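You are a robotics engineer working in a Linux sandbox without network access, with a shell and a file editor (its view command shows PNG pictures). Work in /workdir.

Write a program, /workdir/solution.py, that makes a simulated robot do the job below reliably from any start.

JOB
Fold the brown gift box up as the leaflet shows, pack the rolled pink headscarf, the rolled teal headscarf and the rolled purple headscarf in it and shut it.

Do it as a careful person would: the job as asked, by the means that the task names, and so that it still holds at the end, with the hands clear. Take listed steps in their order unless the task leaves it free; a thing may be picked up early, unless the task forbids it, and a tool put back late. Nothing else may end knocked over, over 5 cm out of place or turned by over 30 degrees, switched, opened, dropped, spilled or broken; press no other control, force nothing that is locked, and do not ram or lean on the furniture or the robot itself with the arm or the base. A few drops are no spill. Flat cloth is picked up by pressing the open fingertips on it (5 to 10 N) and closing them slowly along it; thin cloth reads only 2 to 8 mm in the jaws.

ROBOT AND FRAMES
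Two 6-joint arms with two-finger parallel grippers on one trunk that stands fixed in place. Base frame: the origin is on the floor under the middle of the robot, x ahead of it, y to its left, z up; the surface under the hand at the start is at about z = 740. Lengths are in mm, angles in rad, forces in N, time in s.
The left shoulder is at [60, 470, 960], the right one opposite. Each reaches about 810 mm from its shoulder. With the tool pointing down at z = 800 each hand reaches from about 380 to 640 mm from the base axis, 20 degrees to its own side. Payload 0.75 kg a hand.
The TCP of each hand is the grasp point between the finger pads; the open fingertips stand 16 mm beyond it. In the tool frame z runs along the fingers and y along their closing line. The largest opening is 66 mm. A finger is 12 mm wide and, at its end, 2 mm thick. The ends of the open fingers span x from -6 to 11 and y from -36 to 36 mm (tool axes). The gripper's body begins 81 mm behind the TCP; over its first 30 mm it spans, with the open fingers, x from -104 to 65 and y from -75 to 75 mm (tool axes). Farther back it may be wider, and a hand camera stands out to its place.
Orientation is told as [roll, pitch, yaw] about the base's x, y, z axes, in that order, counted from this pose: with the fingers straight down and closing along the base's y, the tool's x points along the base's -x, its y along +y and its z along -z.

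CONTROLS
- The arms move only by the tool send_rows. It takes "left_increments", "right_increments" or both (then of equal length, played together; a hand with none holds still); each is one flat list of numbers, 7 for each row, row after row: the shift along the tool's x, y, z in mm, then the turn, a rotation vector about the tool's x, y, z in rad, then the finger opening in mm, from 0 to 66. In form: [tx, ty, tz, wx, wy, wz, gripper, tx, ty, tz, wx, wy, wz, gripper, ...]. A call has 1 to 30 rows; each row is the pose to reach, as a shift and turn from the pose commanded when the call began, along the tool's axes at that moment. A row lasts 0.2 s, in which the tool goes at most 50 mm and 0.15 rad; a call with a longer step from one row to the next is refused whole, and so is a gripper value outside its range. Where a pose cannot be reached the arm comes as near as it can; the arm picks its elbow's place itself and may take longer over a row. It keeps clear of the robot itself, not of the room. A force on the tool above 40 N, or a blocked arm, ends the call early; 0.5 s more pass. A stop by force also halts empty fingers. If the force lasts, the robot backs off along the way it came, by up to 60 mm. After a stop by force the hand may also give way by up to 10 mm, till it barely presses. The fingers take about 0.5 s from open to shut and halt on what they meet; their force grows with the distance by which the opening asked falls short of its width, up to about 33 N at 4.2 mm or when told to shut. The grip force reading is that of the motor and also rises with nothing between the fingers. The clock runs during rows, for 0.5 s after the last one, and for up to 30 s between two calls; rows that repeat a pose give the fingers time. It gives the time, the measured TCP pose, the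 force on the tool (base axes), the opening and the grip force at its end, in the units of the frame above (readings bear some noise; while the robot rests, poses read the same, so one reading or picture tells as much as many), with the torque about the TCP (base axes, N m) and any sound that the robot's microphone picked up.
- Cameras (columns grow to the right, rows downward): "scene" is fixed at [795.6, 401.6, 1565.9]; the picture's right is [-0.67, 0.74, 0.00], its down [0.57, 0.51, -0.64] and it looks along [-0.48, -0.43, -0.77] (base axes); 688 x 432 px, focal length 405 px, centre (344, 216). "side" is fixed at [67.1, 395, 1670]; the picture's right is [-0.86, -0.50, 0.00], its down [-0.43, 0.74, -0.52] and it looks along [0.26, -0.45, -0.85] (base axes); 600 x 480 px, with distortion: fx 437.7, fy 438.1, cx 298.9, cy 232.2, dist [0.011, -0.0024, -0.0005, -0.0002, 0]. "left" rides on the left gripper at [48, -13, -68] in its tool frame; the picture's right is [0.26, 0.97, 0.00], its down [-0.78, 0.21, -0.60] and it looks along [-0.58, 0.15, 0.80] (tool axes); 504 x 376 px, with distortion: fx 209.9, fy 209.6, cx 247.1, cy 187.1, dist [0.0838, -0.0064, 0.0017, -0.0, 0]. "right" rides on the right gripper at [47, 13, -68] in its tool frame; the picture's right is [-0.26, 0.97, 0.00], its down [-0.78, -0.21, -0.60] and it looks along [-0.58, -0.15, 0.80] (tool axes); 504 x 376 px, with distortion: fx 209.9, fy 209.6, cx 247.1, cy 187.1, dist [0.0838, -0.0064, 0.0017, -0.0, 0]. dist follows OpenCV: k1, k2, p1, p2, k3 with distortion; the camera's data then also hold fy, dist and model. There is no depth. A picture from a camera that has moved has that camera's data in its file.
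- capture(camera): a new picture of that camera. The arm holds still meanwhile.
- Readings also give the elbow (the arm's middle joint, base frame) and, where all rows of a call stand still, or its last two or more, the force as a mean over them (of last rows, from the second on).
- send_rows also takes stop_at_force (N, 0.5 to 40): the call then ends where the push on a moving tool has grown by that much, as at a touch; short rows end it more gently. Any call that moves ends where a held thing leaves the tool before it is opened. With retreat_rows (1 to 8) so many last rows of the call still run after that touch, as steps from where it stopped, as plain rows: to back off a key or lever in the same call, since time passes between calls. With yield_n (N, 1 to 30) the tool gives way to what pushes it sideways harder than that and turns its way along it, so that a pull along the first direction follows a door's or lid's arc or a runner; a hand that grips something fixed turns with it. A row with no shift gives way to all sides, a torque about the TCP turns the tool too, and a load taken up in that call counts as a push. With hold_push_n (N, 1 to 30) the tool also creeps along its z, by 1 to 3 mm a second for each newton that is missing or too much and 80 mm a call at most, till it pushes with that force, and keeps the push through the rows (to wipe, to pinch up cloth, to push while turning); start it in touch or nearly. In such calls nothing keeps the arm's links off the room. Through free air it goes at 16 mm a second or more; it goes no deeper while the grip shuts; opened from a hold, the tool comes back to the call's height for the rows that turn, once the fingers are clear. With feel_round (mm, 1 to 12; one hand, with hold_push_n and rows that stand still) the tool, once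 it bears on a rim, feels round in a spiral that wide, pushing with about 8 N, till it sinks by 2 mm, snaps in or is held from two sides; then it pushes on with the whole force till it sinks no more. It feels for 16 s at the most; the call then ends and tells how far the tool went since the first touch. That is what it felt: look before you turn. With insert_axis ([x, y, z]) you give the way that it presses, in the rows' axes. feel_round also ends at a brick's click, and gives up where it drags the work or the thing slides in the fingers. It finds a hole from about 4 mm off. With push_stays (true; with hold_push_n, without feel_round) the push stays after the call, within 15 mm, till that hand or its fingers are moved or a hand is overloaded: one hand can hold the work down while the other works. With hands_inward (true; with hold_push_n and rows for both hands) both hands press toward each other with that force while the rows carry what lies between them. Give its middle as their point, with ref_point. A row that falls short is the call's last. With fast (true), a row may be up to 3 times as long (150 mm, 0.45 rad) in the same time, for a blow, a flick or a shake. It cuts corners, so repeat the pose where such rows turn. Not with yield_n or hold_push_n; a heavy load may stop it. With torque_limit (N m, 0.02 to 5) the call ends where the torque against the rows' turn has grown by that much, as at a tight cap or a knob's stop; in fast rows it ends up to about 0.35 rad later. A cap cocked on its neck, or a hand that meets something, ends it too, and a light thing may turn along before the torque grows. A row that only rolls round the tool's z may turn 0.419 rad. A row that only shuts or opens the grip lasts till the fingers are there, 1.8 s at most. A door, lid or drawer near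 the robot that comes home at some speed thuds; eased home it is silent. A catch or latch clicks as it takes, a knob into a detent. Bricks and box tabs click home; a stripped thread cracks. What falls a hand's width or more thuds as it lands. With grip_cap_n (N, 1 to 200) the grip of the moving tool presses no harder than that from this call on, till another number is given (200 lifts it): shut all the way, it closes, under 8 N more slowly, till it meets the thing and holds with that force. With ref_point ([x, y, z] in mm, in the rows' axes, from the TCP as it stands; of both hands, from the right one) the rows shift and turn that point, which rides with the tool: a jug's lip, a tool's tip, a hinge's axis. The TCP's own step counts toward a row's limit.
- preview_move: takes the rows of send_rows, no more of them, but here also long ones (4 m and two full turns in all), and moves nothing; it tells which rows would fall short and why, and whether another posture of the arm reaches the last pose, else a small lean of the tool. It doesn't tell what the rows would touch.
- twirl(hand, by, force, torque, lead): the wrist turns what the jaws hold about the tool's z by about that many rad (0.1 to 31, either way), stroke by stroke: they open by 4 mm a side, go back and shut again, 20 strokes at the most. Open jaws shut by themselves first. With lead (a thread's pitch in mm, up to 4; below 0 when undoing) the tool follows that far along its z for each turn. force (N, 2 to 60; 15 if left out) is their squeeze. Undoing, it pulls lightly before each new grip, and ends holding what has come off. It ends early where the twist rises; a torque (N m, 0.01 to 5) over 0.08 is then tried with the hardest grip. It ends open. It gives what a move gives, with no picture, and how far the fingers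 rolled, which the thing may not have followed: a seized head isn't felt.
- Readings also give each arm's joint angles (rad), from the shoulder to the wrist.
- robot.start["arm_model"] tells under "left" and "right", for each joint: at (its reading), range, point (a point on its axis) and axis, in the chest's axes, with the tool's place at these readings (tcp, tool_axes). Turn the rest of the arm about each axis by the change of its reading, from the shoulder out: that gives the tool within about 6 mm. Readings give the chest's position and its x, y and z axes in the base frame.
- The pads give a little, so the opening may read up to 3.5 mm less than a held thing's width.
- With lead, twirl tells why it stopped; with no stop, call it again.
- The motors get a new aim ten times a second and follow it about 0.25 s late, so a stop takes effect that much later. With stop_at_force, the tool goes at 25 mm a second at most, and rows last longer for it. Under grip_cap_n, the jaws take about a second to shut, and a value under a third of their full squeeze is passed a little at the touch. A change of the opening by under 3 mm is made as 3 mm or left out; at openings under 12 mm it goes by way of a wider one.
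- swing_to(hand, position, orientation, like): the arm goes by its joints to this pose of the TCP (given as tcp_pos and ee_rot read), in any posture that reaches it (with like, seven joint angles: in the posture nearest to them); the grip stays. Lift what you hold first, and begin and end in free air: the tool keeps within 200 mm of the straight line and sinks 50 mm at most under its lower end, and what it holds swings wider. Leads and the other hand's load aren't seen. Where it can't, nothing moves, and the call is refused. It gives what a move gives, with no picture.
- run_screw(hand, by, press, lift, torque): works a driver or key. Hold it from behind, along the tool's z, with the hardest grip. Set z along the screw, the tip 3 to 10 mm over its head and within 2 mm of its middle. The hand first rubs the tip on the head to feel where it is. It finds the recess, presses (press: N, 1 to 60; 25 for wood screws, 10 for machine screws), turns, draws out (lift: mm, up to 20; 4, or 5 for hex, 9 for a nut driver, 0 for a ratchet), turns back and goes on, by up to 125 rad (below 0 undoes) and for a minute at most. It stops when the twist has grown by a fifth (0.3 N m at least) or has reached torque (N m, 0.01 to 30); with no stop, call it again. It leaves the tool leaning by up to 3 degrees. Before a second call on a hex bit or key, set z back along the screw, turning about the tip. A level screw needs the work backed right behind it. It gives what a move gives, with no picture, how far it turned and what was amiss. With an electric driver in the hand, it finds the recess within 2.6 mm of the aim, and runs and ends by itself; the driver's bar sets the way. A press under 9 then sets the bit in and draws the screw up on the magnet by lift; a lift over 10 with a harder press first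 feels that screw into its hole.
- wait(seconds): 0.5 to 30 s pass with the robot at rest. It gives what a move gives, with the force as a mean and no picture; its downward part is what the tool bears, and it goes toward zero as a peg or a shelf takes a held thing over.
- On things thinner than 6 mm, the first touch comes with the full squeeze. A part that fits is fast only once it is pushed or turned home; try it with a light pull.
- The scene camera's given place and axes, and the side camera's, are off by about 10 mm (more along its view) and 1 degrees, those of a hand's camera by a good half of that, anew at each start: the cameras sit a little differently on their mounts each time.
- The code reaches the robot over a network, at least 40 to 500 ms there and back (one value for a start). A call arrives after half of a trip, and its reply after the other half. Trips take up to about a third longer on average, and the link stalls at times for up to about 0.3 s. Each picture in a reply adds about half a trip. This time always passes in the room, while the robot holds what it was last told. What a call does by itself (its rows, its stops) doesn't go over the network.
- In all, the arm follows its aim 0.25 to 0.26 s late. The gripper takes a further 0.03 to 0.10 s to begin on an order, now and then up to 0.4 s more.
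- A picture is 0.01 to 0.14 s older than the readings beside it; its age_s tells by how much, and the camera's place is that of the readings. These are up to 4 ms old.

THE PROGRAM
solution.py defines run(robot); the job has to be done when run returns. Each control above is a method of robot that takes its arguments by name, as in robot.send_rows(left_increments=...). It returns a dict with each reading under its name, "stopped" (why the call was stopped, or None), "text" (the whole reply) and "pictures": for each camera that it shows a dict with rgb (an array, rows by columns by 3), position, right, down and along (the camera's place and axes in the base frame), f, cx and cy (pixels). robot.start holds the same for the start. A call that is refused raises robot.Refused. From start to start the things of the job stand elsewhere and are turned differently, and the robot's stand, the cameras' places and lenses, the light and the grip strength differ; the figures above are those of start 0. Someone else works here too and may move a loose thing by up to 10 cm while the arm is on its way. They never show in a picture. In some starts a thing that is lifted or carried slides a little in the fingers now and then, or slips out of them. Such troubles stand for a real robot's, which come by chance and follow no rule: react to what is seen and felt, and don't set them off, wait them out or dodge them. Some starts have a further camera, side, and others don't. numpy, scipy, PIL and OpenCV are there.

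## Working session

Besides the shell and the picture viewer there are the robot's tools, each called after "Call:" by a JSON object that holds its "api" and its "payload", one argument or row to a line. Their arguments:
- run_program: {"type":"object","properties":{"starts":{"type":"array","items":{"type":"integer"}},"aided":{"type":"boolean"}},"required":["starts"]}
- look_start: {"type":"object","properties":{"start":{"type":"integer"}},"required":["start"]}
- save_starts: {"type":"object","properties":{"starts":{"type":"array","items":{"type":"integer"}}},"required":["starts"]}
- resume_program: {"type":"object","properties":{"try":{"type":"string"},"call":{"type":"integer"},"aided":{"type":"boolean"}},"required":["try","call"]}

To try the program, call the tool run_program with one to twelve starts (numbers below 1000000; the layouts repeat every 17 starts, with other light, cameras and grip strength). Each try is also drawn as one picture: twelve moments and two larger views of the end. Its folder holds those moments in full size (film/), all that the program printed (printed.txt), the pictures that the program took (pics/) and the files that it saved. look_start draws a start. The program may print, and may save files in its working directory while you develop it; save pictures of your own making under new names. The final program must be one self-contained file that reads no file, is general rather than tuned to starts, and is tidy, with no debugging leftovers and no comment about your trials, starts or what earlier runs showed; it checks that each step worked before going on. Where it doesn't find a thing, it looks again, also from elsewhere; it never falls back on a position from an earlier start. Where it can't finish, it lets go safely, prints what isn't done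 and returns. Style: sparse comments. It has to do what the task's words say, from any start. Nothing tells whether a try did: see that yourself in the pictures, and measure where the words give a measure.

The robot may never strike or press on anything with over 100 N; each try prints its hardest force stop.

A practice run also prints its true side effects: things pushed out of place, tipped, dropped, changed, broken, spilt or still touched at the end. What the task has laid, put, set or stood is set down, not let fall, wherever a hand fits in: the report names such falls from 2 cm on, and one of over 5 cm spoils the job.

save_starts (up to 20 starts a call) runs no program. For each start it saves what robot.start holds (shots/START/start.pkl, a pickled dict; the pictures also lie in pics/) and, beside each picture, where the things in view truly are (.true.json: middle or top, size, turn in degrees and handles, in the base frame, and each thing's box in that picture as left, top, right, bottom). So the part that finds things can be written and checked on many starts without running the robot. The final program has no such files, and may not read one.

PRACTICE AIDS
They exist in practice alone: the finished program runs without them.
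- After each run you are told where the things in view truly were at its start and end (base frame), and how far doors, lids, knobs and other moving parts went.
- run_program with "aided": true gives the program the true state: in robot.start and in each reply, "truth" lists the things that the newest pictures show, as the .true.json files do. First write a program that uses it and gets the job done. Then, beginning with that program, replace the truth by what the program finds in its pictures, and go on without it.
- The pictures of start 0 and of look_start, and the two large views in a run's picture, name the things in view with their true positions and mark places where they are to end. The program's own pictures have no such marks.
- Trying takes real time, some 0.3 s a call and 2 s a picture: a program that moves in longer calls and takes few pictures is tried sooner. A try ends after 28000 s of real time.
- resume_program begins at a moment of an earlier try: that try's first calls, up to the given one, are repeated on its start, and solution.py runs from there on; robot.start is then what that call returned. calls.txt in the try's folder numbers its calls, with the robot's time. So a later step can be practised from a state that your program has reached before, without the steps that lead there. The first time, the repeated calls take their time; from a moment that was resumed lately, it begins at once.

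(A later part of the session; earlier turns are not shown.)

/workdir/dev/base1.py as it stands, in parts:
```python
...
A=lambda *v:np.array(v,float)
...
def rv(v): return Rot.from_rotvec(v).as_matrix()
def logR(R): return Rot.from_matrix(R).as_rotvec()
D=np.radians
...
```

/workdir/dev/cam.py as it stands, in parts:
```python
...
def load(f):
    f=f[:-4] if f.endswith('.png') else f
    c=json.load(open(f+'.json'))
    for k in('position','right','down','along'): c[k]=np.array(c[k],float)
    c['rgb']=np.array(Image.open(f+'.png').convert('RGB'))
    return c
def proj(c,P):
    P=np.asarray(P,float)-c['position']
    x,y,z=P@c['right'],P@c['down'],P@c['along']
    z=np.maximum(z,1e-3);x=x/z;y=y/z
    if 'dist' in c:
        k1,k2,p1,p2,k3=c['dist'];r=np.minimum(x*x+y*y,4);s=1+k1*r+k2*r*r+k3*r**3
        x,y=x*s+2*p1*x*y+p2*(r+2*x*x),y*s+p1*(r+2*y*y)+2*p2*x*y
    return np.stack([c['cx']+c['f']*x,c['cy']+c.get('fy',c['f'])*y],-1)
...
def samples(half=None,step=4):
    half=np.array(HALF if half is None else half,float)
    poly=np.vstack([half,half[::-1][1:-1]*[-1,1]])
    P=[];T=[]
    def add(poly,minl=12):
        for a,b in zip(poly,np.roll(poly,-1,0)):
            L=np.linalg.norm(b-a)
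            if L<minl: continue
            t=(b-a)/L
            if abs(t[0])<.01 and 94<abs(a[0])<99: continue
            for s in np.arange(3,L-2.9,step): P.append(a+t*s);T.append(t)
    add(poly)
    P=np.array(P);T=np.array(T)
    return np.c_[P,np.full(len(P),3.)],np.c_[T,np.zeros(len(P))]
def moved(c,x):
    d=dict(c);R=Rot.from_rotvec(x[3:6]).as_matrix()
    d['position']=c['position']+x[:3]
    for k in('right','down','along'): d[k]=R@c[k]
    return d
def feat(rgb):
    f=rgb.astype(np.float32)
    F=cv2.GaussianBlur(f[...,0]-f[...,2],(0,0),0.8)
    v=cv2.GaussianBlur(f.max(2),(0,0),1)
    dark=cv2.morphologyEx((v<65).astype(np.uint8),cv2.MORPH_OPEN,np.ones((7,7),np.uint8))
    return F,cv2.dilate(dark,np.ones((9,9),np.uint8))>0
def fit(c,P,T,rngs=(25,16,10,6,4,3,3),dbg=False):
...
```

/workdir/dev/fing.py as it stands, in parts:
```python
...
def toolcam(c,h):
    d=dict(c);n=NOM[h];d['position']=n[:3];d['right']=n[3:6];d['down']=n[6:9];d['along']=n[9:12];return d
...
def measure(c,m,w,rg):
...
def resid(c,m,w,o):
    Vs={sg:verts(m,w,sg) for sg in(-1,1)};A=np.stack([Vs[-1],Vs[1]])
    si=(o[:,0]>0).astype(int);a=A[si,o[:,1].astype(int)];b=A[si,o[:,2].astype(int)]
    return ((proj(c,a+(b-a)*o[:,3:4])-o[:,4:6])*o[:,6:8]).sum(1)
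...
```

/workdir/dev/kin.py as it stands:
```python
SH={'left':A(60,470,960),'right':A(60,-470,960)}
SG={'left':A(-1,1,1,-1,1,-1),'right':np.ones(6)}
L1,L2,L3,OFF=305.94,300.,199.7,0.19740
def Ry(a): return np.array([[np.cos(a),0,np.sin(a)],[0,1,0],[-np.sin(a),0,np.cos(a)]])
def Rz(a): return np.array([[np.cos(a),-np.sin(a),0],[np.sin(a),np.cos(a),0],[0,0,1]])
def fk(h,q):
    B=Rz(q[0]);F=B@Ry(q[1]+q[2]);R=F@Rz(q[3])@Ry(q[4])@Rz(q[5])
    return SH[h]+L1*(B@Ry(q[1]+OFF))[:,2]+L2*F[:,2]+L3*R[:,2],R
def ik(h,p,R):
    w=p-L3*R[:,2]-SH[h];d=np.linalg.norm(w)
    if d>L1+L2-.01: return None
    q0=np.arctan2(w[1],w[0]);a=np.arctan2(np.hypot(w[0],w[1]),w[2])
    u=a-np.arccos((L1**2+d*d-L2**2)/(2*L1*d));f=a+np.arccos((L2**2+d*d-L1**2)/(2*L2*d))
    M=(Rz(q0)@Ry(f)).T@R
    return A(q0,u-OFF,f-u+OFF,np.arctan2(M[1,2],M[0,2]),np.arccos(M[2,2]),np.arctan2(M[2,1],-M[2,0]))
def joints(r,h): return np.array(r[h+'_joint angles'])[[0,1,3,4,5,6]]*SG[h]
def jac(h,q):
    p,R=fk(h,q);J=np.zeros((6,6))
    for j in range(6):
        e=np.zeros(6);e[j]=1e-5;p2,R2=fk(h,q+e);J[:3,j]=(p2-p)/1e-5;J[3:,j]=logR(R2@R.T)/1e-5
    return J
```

Call:
{"api": "run_program", "payload": {
  "starts": [4,16],
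  "aided": true
}}

```text
start 4: the program ran to its end; ended at 140 s after 111 calls; force stops 0; side effects: none; picture: runs/009_start4/film.png
truly, at the start (base frame, mm): brown gift box middle [401.0, -42.0, 741.0], turned 0.0 degrees; rolled pink headscarf middle [529.0, 325.0, 752.0], turned 117.0 degrees; brown gift box inside top [401.0, -40.0, 743.0], turned 0.0 degrees; rolled teal headscarf middle [333.0, -296.0, 752.0], turned -114.0 degrees; rolled purple headscarf middle [509.0, -291.0, 752.0], turned -111.0 degrees; brown gift box left back ear middle [280.0, 53.0, 741.0], turned to 0.0 degrees (shut 90.0, open 0.0); brown gift box left lid wing middle [290.0, 147.0, 741.0], turned to 0.0 degrees (shut 90.0, open 0.0); brown gift box inner wall middle [401.0, -192.0, 741.0], turned to -0.0 degrees (shut 90.0, open 0.0); brown gift box wall top middle [401.0, -165.0, 741.0], turned to -0.0 degrees (shut 90.0, open 0.0); brown gift box left side middle [280.0, -42.0, 741.0], turned to 0.0 degrees (shut 90.0, open 0.0); brown gift box front wall middle [401.0, -137.0, 741.0], turned to -0.0 degrees (shut 90.0, open 0.0); brown gift box back wall middle [401.0, 54.0, 741.0], turned to -0.0 degrees (shut 90.0, open 0.0); brown gift box left front ear middle [281.0, -139.0, 741.0], turned to -0.0 degrees (shut 90.0, open 0.0); brown gift box lid middle [400.0, 145.0, 741.0], turned to -0.0 degrees (shut 90.0, open 0.0); brown gift box lid flap middle [400.0, 231.0, 741.0], turned to 0.0 degrees (shut 90.0, open 0.0); brown gift box right front ear middle [522.0, -139.0, 741.0], turned to -0.0 degrees (shut 90.0, open 0.0)
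truly, at the end (base frame, mm): brown gift box middle [401.0, -42.0, 741.0], turned 0.0 degrees; rolled pink headscarf middle [529.0, 325.0, 752.0], turned 117.0 degrees; brown gift box inside top [401.0, -40.0, 743.0], turned 0.0 degrees; rolled teal headscarf middle [333.0, -296.0, 752.0], turned -114.0 degrees; rolled purple headscarf middle [509.0, -291.0, 752.0], turned -111.0 degrees; brown gift box left lid wing middle [290.0, 147.0, 741.0], turned to 0.0 degrees (shut 90.0, open 0.0); brown gift box lid flap middle [400.0, 231.0, 741.0], turned to 0.0 degrees (shut 90.0, open 0.0); brown gift box lid middle [400.0, 145.0, 741.0], turned to -0.0 degrees (shut 90.0, open 0.0); brown gift box left back ear middle [280.0, 53.0, 741.0], turned to 0.0 degrees (shut 90.0, open 0.0); brown gift box back wall middle [401.0, 54.0, 741.0], turned to -0.0 degrees (shut 90.0, open 0.0); brown gift box right lid wing middle [511.0, 148.0, 741.0], turned to 0.0 degrees (shut 90.0, open 0.0); brown gift box left side middle [280.0, -42.0, 741.0], turned to 0.0 degrees (shut 90.0, open 0.0); brown gift box right back ear middle [521.0, 54.0, 741.0], turned to 0.0 degrees (shut 90.0, open 0.0); brown gift box right side middle [522.0, -41.0, 741.0], turned to 0.0 degrees (shut 90.0, open 0.0); brown gift box left front ear middle [281.0, -139.0, 741.0], turned to -0.0 degrees (shut 90.0, open 0.0); brown gift box inner wall middle [401.0, -192.0, 741.0], turned to -0.0 degrees (shut 90.0, open 0.0)
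truly, parts that move: brown gift box left back ear turns from 90 (shut) to 0 (open) degrees: 0 at the start, 0 to 0 on the way, 0 at the end; brown gift box left lid wing turns from 90 (shut) to 0 (open) degrees: 0 at the start, 0 to 0 on the way, 0 at the end; brown gift box inner wall turns from 90 (shut) to 0 (open) degrees: -0 at the start, -0 to -0 on the way, -0 at the end; brown gift box wall top turns from 90 (shut) to 0 (open) degrees: -0 at the start, -0 to -0 on the way, -0 at the end; brown gift box left side turns from 90 (shut) to 0 (open) degrees: 0 at the start, 0 to 0 on the way, 0 at the end; brown gift box front wall turns from 90 (shut) to 0 (open) degrees: -0 at the start, -0 to -0 on the way, -0 at the end; brown gift box back wall turns from 90 (shut) to 0 (open) degrees: -0 at the start, -0 to -0 on the way, -0 at the end; brown gift box left front ear turns from 90 (shut) to 0 (open) degrees: -0 at the start, -0 to -0 on the way, -0 at the end

start 16: the program ran to its end; ended at 140 s after 110 calls; force stops 0; side effects: none; picture: runs/009_start16/film.png
truly, at the start (base frame, mm): brown gift box middle [422.0, -76.0, 741.0], turned -13.0 degrees; rolled pink headscarf middle [343.0, 285.0, 752.0], turned 63.0 degrees; brown gift box inside top [423.0, -74.0, 743.0], turned -13.0 degrees; rolled teal headscarf middle [344.0, -321.0, 752.0], turned 107.0 degrees; rolled purple headscarf middle [413.0, -450.0, 752.0], turned -77.0 degrees; brown gift box left back ear middle [326.0, 43.0, 741.0], turned to 0.0 degrees (shut 90.0, open 0.0); brown gift box left lid wing middle [356.0, 133.0, 741.0], turned to 0.0 degrees (shut 90.0, open 0.0); brown gift box back wall middle [443.0, 18.0, 741.0], turned to -0.0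 degrees (shut 90.0, open 0.0); brown gift box left side middle [305.0, -50.0, 741.0], turned to 0.0 degrees (shut 90.0, open 0.0); brown gift box lid middle [463.0, 106.0, 741.0], turned to -0.0 degrees (shut 90.0, open 0.0); brown gift box lid flap middle [482.0, 190.0, 741.0], turned to 0.0 degrees (shut 90.0, open 0.0); brown gift box left front ear middle [284.0, -145.0, 741.0], turned to -0.0 degrees (shut 90.0, open 0.0); brown gift box right back ear middle [561.0, -9.0, 741.0], turned to 0.0 degrees (shut 90.0, open 0.0); brown gift box right lid wing middle [571.0, 85.0, 741.0], turned to 0.0 degrees (shut 90.0, open 0.0); brown gift box front wall middle [402.0, -169.0, 741.0], turned to -0.0 degrees (shut 90.0, open 0.0); brown gift box right side middle [540.0, -102.0, 741.0], turned to 0.0 degrees (shut 90.0, open 0.0)
truly, at the end (base frame, mm): brown gift box middle [422.0, -76.0, 741.0], turned -13.0 degrees; rolled pink headscarf middle [343.0, 285.0, 752.0], turned 63.0 degrees; brown gift box inside top [423.0, -74.0, 743.0], turned -13.0 degrees; rolled teal headscarf middle [344.0, -321.0, 752.0], turned 107.0 degrees; rolled purple headscarf middle [413.0, -450.0, 752.0], turned -77.0 degrees; brown gift box left lid wing middle [356.0, 133.0, 741.0], turned to 0.0 degrees (shut 90.0, open 0.0); brown gift box lid flap middle [482.0, 190.0, 741.0], turned to 0.0 degrees (shut 90.0, open 0.0); brown gift box left back ear middle [326.0, 43.0, 741.0], turned to 0.0 degrees (shut 90.0, open 0.0); brown gift box lid middle [463.0, 106.0, 741.0], turned to -0.0 degrees (shut 90.0, open 0.0); brown gift box back wall middle [443.0, 18.0, 741.0], turned to -0.0 degrees (shut 90.0, open 0.0); brown gift box left side middle [305.0, -50.0, 741.0], turned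 to 0.0 degrees (shut 90.0, open 0.0); brown gift box right lid wing middle [571.0, 85.0, 741.0], turned to 0.0 degrees (shut 90.0, open 0.0); brown gift box right back ear middle [561.0, -9.0, 741.0], turned to 0.0 degrees (shut 90.0, open 0.0); brown gift box inner wall middle [390.0, -222.0, 741.0], turned to -0.0 degrees (shut 90.0, open 0.0); brown gift box wall top middle [396.0, -196.0, 741.0], turned to -0.0 degrees (shut 90.0, open 0.0); brown gift box left front ear middle [284.0, -145.0, 741.0], turned to -0.0 degrees (shut 90.0, open 0.0)
truly, parts that move: brown gift box left back ear turns from 90 (shut) to 0 (open) degrees: 0 at the start, 0 to 0 on the way, 0 at the end; brown gift box left lid wing turns from 90 (shut) to 0 (open) degrees: 0 at the start, 0 to 0 on the way, 0 at the end; brown gift box back wall turns from 90 (shut) to 0 (open) degrees: -0 at the start, -0 to -0 on the way, -0 at the end; brown gift box left side turns from 90 (shut) to 0 (open) degrees: 0 at the start, 0 to 0 on the way, 0 at the end; brown gift box lid turns from 90 (shut) to 0 (open) degrees: -0 at the start, -0 to -0 on the way, -0 at the end; brown gift box lid flap turns from 90 (shut) to 0 (open) degrees: 0 at the start, 0 to 0 on the way, 0 at the end; brown gift box left front ear turns from 90 (shut) to 0 (open) degrees: -0 at the start, -0 to -0 on the way, -0 at the end; brown gift box right back ear turns from 90 (shut) to 0 (open) degrees: 0 at the start, 0 to 0 on the way, 0 at the end
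```

```bash
cd /workdir; cat dev/base1.py dev/kin.py dev/cam.py > dev/lib.py; cat > /tmp/a.py <<'E'
import sys;sys.path.insert(0,'dev')
from lib import *
HALF=[(0,-172),(35,-172),(35,-175),(70,-175),(70,-172),(92,-172),(92,-119.5),(96,-119.5),(96,-71.5),(98,-71.5),(98,-127),(135,-127),(143,-107),(143,-68),(144.5,-68),(144.5,68),(143,68),(143,103),(135,124),(98,124),(98,71.5),(95.5,71.5),(95.5,119.5),(92,119.5),(92,127),(101,129),(110,135),(120,147),(132,168),(132,231),(92,246),(92,252.7),(87,252.7),(77,292.5),(0,292.5)]
P,T=samples(HALF)
s=4;X,Y=np.meshgrid(np.arange(-20,160,1/s),np.arange(310,-190,-1/s));acc=0;ws=0
for st in(4,16):
    B,L=pickle.load(open(f'runs/009_start{st}/log.pkl','rb'));Rb=Rz(D(B['yaw']));pb=A(*B['centre'][:2],740)
    for l in L:
        c=dict(l['pic']);c['position']=Rb.T@(c['position']-pb)
        for k in('right','down','along'): c[k]=Rb.T@c[k]
        d,r,ok,C=fit(c,P,T);sd=np.sqrt(np.diag(C))[:3].max()
        if sd>1.5 or np.median(abs(r[ok]))>.4: print('skip',end=' ');continue
        for sg in(1,-1):
            G=np.stack([X*sg,Y,0*X+3],-1);uv=proj(d,G).astype(np.float32)
            im=cv2.remap(c['rgb'],uv[...,0],uv[...,1],cv2.INTER_CUBIC).astype(float)
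            w=cv2.remap((~feat(c['rgb'])[1]).astype(np.float32),uv[...,0],uv[...,1],cv2.INTER_NEAREST)*(100/np.linalg.norm(G-d['position'],axis=-1))**4
            acc=acc+im*w[...,None];ws=ws+w
M=(acc/(ws[...,None]+1e-9));F=M[...,0]-M[...,2]
from scipy.ndimage import gaussian_filter
def at(Im,q): return map_coordinates(Im,[(310-q[...,1])*s,(q[...,0]+20)*s],order=1)
h=np.array(HALF)
print()
for a,b in zip(h,h[1:]):
    L=np.linalg.norm(b-a)
    if L<8: continue
    t=(b-a)/L;n=A(t[1],-t[0]);o=[]
    for u in(.2,.5,.8):
        ss=np.arange(-3,3,.1);q=a+(b-a)*u+ss[:,None]*n;g=sum(at(F,q-.7*n+k*t)-at(F,q+.7*n+k*t) for k in(-1,0,1));o.append(ss[g.argmax()].round(1))
    print(a,b,np.array(o))
V=M.mean(2)
def prof(p,d,r=5):
    ss=np.arange(-r,r,.1);q=A(*p)+ss[:,None]*A(*d);g=sum(at(V,q+k*A(d[1],d[0])) for k in range(-8,9));return (A(*p)@A(*d)+ss[g.argmin()]).round(1)
print('creases',[prof((40,y),(0,1),3) for y in(-126,-119.5,-71.5,71.5,119.5,252.7)],prof((96.5,0),(1,0)),prof((92,190),(1,0)),prof((120,68),(0,1)),prof((120,-68),(0,1)),'slit',prof((97,95),(1,0)),prof((97,-95),(1,0)),'slot',prof((52,-64),(0,1),4))
xs=np.arange(25,80,.25);g=at(F,np.c_[xs,0*xs-64.3]);print('slot x',xs[g<(g.max()+g.min())/2][[0,-1]]);ys=np.arange(-69,-58,.1);g=at(F,np.c_[0*ys+52,ys]);print('slot y',ys[g<(g.max()+g.min())/2][[0,-1]])
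Image.fromarray(np.rot90(M.astype(np.uint8))).save('/tmp/m.png')
E
python3 /tmp/a.py
```

```text
skip skip skip skip skip skip skip skip skip skip skip skip skip skip skip skip skip skip skip skip skip skip skip skip skip skip skip skip skip skip skip skip skip skip skip skip skip skip skip skip skip skip skip skip 
[   0. -172.] [  35. -172.] [0. 0. 0.]
[  35. -175.] [  70. -175.] [0. 0. 0.]
[  70. -172.] [  92. -172.] [0. 0. 0.]
[  92. -172.] [  92.  -119.5] [-0.4  0.7  1.5]
[  96.  -119.5] [ 96.  -71.5] [1.8 2.  1.8]
[ 98.  -71.5] [  98. -127.] [-2.2 -2.4 -2.6]
[  98. -127.] [ 135. -127.] [0.2 0.2 0.2]
[ 135. -127.] [ 143. -107.] [-1.5 -1.1 -0.5]
[ 143. -107.] [143. -68.] [-0.1 -0.1 -0.2]
[144.5 -68. ] [144.5  68. ] [0.  0.  0.1]
[143.  68.] [143. 103.] [-0.2 -0.2 -0.2]
[143. 103.] [135. 124.] [-0.2 -0.8 -1.6]
[135. 124.] [ 98. 124.] [0. 0. 0.]
[ 98. 124.] [98.  71.5] [-2.  -1.8 -1.8]
[95.5 71.5] [ 95.5 119.5] [1.2 1.2 1.2]
[ 92. 127.] [101. 129.] [0.9 0.9 1. ]
[101. 129.] [110. 135.] [0.5 0.5 0.4]
[110. 135.] [120. 147.] [0.1 0.2 0. ]
[120. 147.] [132. 168.] [-0.1 -0.2 -0.6]
[132. 168.] [132. 231.] [0.1 0.1 0.1]
[132. 231.] [ 92. 246.] [-0.2  0.   0.2]
[ 87.  252.7] [ 77.  292.5] [ 0.2 -0.2 -0.8]
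[ 77.  292.5] [  0.  292.5] [ 0.2 -0.2  0. ]
creases [np.float64(-126.2), np.float64(-118.5), np.float64(-71.8), np.float64(72.0), np.float64(120.0), np.float64(253.0)] 97.0 91.7 68.5 -67.0 slit 98.7 99.2 slot -65.8
slot x [35.  71.2]
slot y [-67.1 -62.3]
```

View /tmp/m.png

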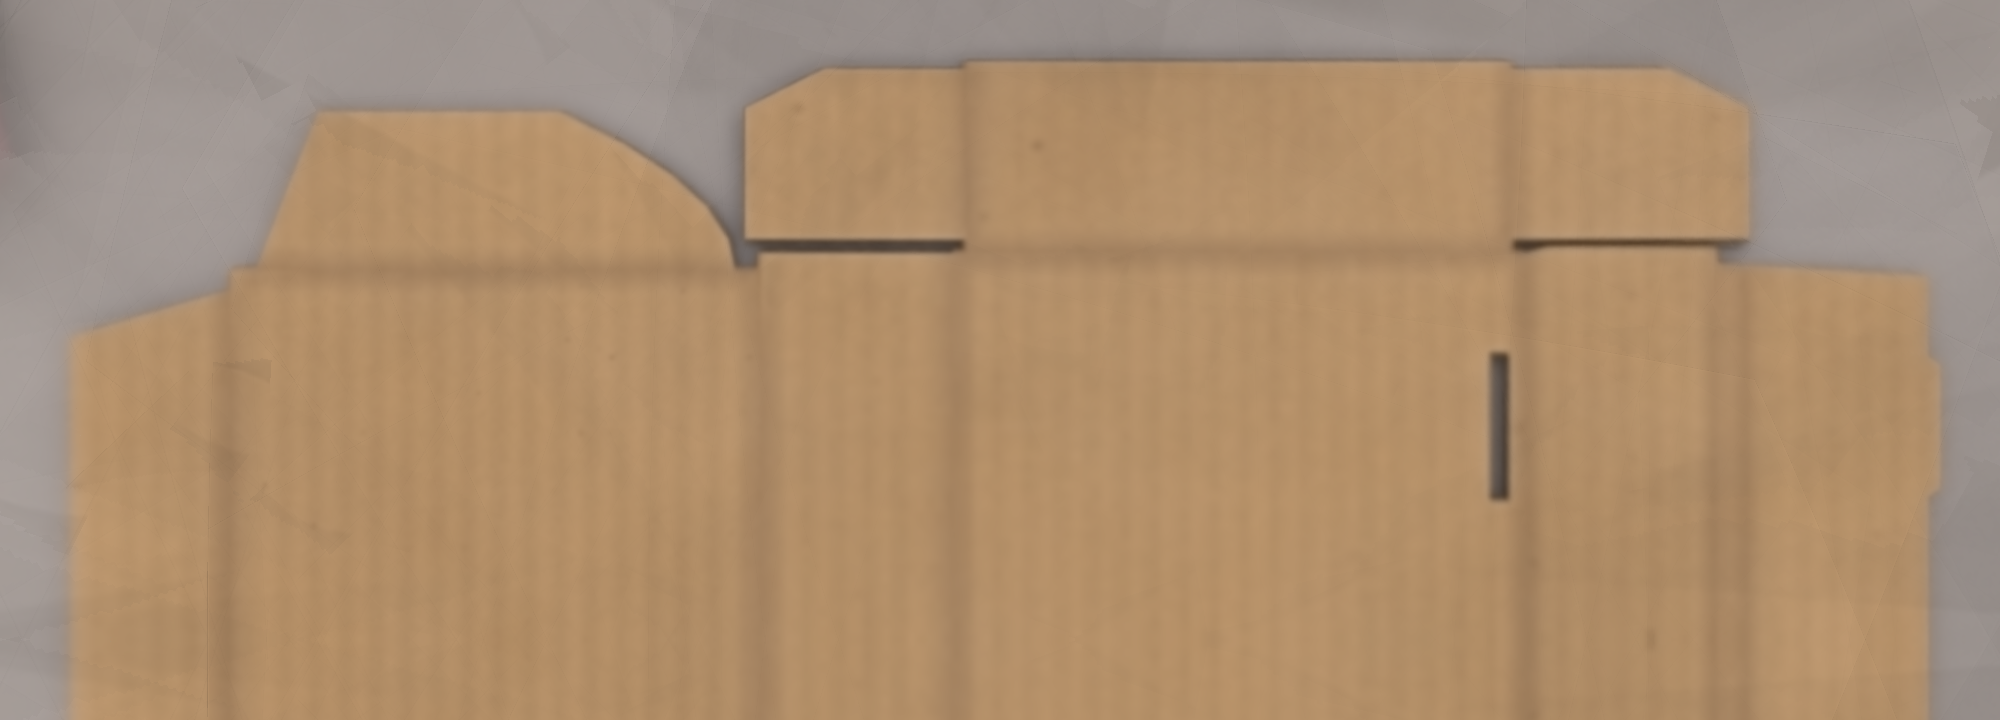

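```bash
cd /workdir; python3 - <<'E'
import re
s=open('dev/cam.py').read()
s=re.sub(r"HALF=\[.*\]\n","HALF=[(0,-172),(35,-172),(37,-175),(69,-175),(71,-172),(91,-172),(94,-119.5),(98,-119.5),(98,-71.5),(98.5,-71.5),(98.5,-127.2),(133.3,-127.2),(142.8,-108),(142.8,-68),(144.5,-68),(144.5,68),(142.8,68),(142.8,104.5),(133,124),(98.5,124),(98.5,71.5),(96.7,71.5),(96.7,119.5),(93,119.5),(93,126.3),(101,128),(110,134.3),(120,147),(132,169.5),(132,231),(93,245.8),(93,252.7),(87,252.7),(76,292.5),(0,292.5)]\n",s,1)
s=s.replace("    add(poly)\n","    add(poly)\n    for a,b in((35,71),(-71,-35)): add(np.array([(a,-67),(a,-62.3),(b,-62.3),(b,-67)]))\n")
open('dev/cam.py','w').write(s)
E
cat dev/base1.py dev/kin.py dev/cam.py > dev/lib.py; cat > /tmp/a.py <<'E'
import sys;sys.path.insert(0,'dev')
from lib import *
import fing
P,T=samples();OUT={}
m=np.array([-2.3,7.6,.32,.237,2.1,.266,.22,.082])
from scipy.optimize import least_squares
for st in(4,16):
    B,L=pickle.load(open(f'runs/009_start{st}/log.pkl','rb'));Rb=Rz(D(B['yaw']));pb=A(*B['centre'][:2],740)
    for l in L:
        c=dict(l['pic']);c['position']=Rb.T@(c['position']-pb)
        for k in('right','down','along'): c[k]=Rb.T@c[k]
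        d,r,ok,C=fit(c,P,T)
        l['cp']=Rb@d['position']+pb;l['cR']=Rb@np.stack([d[k] for k in('right','down','along')],1);S=np.kron(np.eye(2),Rb);l['C']=S@C@S.T;l['r']=np.median(abs(r[ok]));l['n']=ok.sum()
        x=np.zeros(6);tc=fing.toolcam(l['pic'],l['h'])
        for rg in(20,8,3):
            o=fing.measure(moved(tc,x),m,66,rg);x=least_squares(lambda x:np.r_[fing.resid(moved(tc,x),m,66,o),x[:3]/6,x[3:]/.012],x,loss='cauchy',f_scale=max(rg/5,.7),x_scale='jac').x
        l['x']=x;del l['pic']
    OUT[st]=L
    for h in('left','right'): X=np.array([l['x'] for l in L if l['h']==h])*[1,1,1,57,57,57];print(st,h,np.median(X,0).round(2),X.std(0).round(2))
    print([(l['n'].item(),l['r'].round(2).item()) for l in L][::3])
pickle.dump(OUT,open('dev/calib.pkl','wb'))
E
python3 /tmp/a.py | tail -n +3
```

```text
4 left [-2.88  0.4  -6.88 -0.24 -0.95  0.12] [0.07 0.07 0.05 0.04 0.05 0.02]
4 right [ 5.22 -1.78 -0.77  0.17 -0.03 -0.37] [0.04 0.09 0.04 0.03 0.03 0.03]
[(130, 0.11), (171, 0.11), (162, 0.13), (197, 0.1), (209, 0.09), (138, 0.06), (135, 0.09), (133, 0.12), (204, 0.11), (201, 0.17), (145, 0.08), (61, 0.13), (130, 0.07), (176, 0.11), (146, 0.12), (181, 0.12), (120, 0.07), (132, 0.18)]
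16 left [ 7.14 -4.13 -8.29 -0.01  0.07  0.59] [0.09 0.15 0.06 0.05 0.05 0.06]
16 right [ 6.75 -1.38 -0.29 -0.37  0.28 -0.53] [0.07 0.17 0.06 0.07 0.04 0.06]
[(149, 0.08), (111, 0.11), (128, 0.1), (153, 0.07), (235, 0.09), (124, 0.07), (177, 0.18), (173, 0.11), (214, 0.09), (129, 0.08), (162, 0.11), (183, 0.1), (156, 0.09), (228, 0.1), (175, 0.08), (206, 0.1), (110, 0.07), (173, 0.16)]<stdin>:3: DeprecationWarning: 'count' is passed as positional argument
```

```bash
cd /workdir; cat > dev/errfit.py <<'E'
import sys;sys.path.insert(0,'dev')
from lib import *
from scipy.optimize import least_squares
np.set_printoptions(precision=1)
O=pickle.load(open('dev/calib.pkl','rb'))
NOM={'left':(A(47.687,-12.823,-68.596),np.array([[.2562,.9666,0],[-.7757,.2055,-.5967],[-.5768,.153,.8024]]).T),'right':(A(47.607,12.668,-68.223),np.array([[-.2554,.9669,0],[-.7758,-.2052,-.5967],[-.577,-.1521,.8024]]).T)}
def grav(h,q):
    # torque proxies
    def com(q):
        p,R=fk(h,q);w=p-L3*R[:,2];e=SH[h]+L1*(Rz(q[0])@Ry(q[1]+OFF))[:,2]
        return .8*(SH[h][2]+e[2])/2+.8*(e[2]+w[2])/2+.9*(w+100*R[:,2])[2]
    return np.array([(com(q+e)-com(q))/1e-5 for e in np.eye(6)*1e-5])*9.81/1000
if __name__=='__main__':
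  for st,L in O.items():
    for h in('left','right'):
        Ls=[l for l in L if l['h']==h and l['n']>80 and l['r']<.3];x=np.median([l['x'] for l in Ls],0)
        cp=NOM[h][0]+x[:3];cR=rv(x[3:])@NOM[h][1]
        for l in Ls: l['g']=grav(h,l['q']);l['W']=np.linalg.cholesky(np.linalg.inv(l['C']*.3+np.diag([.3**2]*3+[.001**2]*3))).T
        if st==4:
            for l in Ls[::4]:
                R=l['cR']@cR.T;p=l['cp']-R@cp;pm,Rm=l['meas'];print(h,l['q'],'dp',p-pm,'dR',np.degrees(logR(R@Rm.T)),'tool',np.degrees(logR(Rm.T@R)))
        def err(v,l,mode):
            dq=v[:6].copy()
            if 'g' in mode: dq+=v[6:12]*l['g']
            if 'b' in mode: dq+=v[12:18]*np.tanh(l['g']/.1)
            if 'f' in mode: dq+=v[27:33]*np.sign(l['qc']-l['q'])
            p,R=fk(h,l['q']+dq)
            if 't' in mode: p=p+R@v[18:21]*100
            R=R@rv(v[21:24])
            if 'w' in mode: p=p+v[24:27]*100
            if 's' in mode: p=p+(rv(v[33:36])-np.eye(3))@(p-SH[h]);R=rv(v[33:36])@R
            return np.r_[p+R@cp-l['cp'],logR(R@cR@l['cR'].T)]
        for mode in('w','tw','twg','twgb','twgf','twgs'):
            s=least_squares(lambda v:np.concatenate([l['W']@err(v,l,mode) for l in Ls]+[v/.1]),np.zeros(36),loss='soft_l1')
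            E=np.array([err(s.x,l,mode) for l in Ls]);print(st,h,mode,round(s.cost),np.median(abs(E),0)*[1,1,1,57,57,57]*1.5)
            if mode in('twg','twgb'): print('      off',s.x[:6]*1e3,'g',s.x[6:12]*1e3,'b',s.x[12:18]*1e3,'t',s.x[18:21]*100,s.x[21:24]*1e3,'w',s.x[24:27]*100)
E
python3 dev/errfit.py
```

```text
left [-0.8  0.4  1.8 -0.5  0.5 -2.6] dp [ 1.7 -0.1  4.2] dR [-2.7  0.   2.9] tool [-0.1  2.6 -2.9]
left [-1.   0.6  1.2 -0.1  1.3 -1.9] dp [-3.1 -2.7  2. ] dR [-2.9  1.4  1.9] tool [ 0.7  3.1 -1.9]
left [-0.7  0.7  1.3 -0.6  1.  -0.6] dp [ 2.3 -1.1  4.6] dR [-2.   1.3  2.3] tool [ 2.3  0.5 -2.4]
left [-1.   0.3  1.8  0.1  0.7  0.1] dp [-2.6 -2.7  2.4] dR [-1.8  1.   2.6] tool [ 0.8 -1.  -3.1]
left [-1.2  0.6  1.5  0.8  1.1  1. ] dp [-4.1  0.8 -3. ] dR [-2.2  1.1  1.2] tool [-0.  -1.7 -2.1]
left [-0.9  0.4  1.8  0.   0.6  1.6] dp [-0.4  0.6  2.3] dR [-2.5  0.3  2.7] tool [-1.7 -0.6 -3.2]
left [-1.1  0.9  0.7  0.5  1.6  2.4] dp [-3.5 -1.6 -2.4] dR [-2.7  0.8  0.6] tool [-2.6 -0.2 -1.3]
4 left w 57 [0.8 0.5 0.5 0.1 0.1 0.1]
4 left tw 53 [0.7 0.6 0.6 0.1 0.1 0.1]
4 left twg 50 [0.7 0.6 0.5 0.1 0.1 0.1]
      off [  7.8   0.5  -4.2 -37.3 -21.3  -8.1] g [-0.   0.4 -0.5  2.1 -0.1 -0. ] b [ 0.  0.  0. -0. -0. -0.] t [-0.   0.1  0.7] [-2.8  8.8 -8.1] w [-3.9  3.6 -0. ]
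4 left twgb 50 [0.7 0.5 0.5 0.1 0.1 0.1]
      off [  7.6   0.2  -2.1 -37.4 -21.4  -8.2] g [-0.   0.4 -0.5  5.6 -2.4 -0. ] b [-0.  -0.2  2.1 -1.2  0.5  0. ] t [-0.   0.1  0.7] [-2.8  8.8 -8.2] w [-3.8  3.6 -0. ]
4 left twgf 47 [0.7 0.6 0.5 0.1 0.1 0.1]
4 left twgs 50 [0.7 0.6 0.5 0.1 0.1 0.1]
right [ 1.   0.6  1.2  0.1  1.1 -2.7] dp [-4.1  6.3 -1.4] dR [ 1.6 -1.9 -0. ] tool [ 0.5  2.4 -0.2]
right [ 0.9  1.   0.5  0.2  1.5 -2.3] dp [-3.6  5.  -2.7] dR [ 1.4 -1.9 -0.5] tool [ 1.4  1.9 -0. ]
right [ 1.2  0.2  2.  -0.7  0.5 -0.9] dp [-10.2   8.7  -1.2] dR [ 1.7 -0.6  1.4] tool [ 2.1 -0.9 -0.6]
right [ 1.4  0.6  1.5 -0.7  1.2  0.1] dp [-7.8  8.4 -3.8] dR [ 1.4 -0.4  1.6] tool [ 0.6 -2.  -0.5]
right [ 1.   0.6  1.3 -0.2  1.2  0.8] dp [-4.8  6.7 -1.2] dR [ 1.4 -2.   0.7] tool [-1.  -2.3 -0.4]
right [0.9 0.7 1.1 0.3 1.2 1.6] dp [-1.   5.5 -0.9] dR [ 1.  -1.6 -0.5] tool [-1.9 -0.3 -0.1]
right [ 1.3  0.5  1.6 -0.6  0.8  2.2] dp [-8.8  8.6 -2.1] dR [ 1.5 -0.5  1.4] tool [-1.9  0.8 -0.7]
4 right w 102 [0.8 0.8 0.9 0.1 0.2 0.1]
4 right tw 92 [0.7 0.6 0.8 0.1 0.2 0.1]
4 right twg 83 [0.6 0.5 0.8 0.1 0.1 0.1]
      off [ -1.9   3.8   9.5 -12.5 -42.   -0.2] g [-0.  -0.1  2.5  5.6  6.9  0. ] b [ 0. -0.  0. -0. -0. -0.] t [-0.3  0.2  1.1] [ 2.6 -2.2 -0.2] w [-10.8   0.9   0.6]
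4 right twgb 81 [0.6 0.5 0.8 0.1 0.2 0.1]
      off [ -1.6   1.7   4.3 -12.8 -42.1   0. ] g [ 0.  -0.1  2.1 -1.1  3.1  0. ] b [ 0.  -1.7 -4.3  2.   0.9  0. ] t [-0.3  0.2  1. ] [ 2.5 -2.1  0. ] w [-10.6   0.9   0.6]
4 right twgf 79 [0.6 0.5 0.6 0.1 0.2 0.1]
4 right twgs 57 [0.7 0.5 0.6 0.1 0.1 0.1]
16 left w 68 [0.5 0.4 0.7 0.1 0.1 0.1]
16 left tw 65 [0.6 0.5 0.7 0.1 0.1 0.1]
16 left twg 62 [0.5 0.4 0.6 0.1 0.1 0.1]
      off [ -1.6  -8.1   4.2 -28.8  22.5   1.4] g [ 0.  -0.1  0.3  3.3  3.4  0. ] b [-0. -0. -0. -0. -0.  0.] t [0.  0.1 0.1] [-4.3 -1.1  1.4] w [ 8.7  4.8 -2.1]
16 left twgb 60 [0.5 0.4 0.6 0.1 0.1 0.1]
      off [ -1.8  -3.8   1.5 -28.9  22.5   1.3] g [-0.  -0.  -0.   5.8 -0.2 -0. ] b [-0.   3.8 -1.5 -0.9  1.2 -0. ] t [0.  0.1 0.1] [-4.3 -0.9  1.3] w [ 8.8  4.9 -2. ]
16 left twgf 58 [0.6 0.4 0.6 0.1 0.1 0.1]
16 left twgs 59 [0.6 0.3 0.6 0.1 0.1 0.1]
16 right w 100 [0.7 0.8 0.7 0.1 0.2 0.1]
16 right tw 96 [0.7 0.7 0.8 0.1 0.2 0.1]
16 right twg 90 [0.7 0.6 0.7 0.1 0.1 0.1]
      off [ 14.7   0.7   6.8 -82.4 -25.5 -23.9] g [ 0.  -0.1  1.1  4.9  5.8 -0. ] b [ 0. -0.  0.  0.  0.  0.] t [-0.1  0.1  0.1] [  1.3  -1.1 -23.9] w [-8.6  7.6 -1. ]
16 right twgb 89 [0.7 0.6 0.8 0.1 0.2 0.1]
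      off [ 15.2  -0.2   3.6 -82.6 -25.5 -23.6] g [ 0.  -0.1  0.9 -0.6  2.6  0. ] b [-0.   0.2 -3.6  1.6  0.8 -0. ] t [-0.   0.2 -0. ] [  1.3  -1.2 -23.6] w [-8.3  7.6 -1.2]
16 right twgf 87 [0.7 0.7 0.8 0.1 0.2 0.1]
16 right twgs 56 [0.6 0.4 0.4 0.1 0.1 0.1]
```

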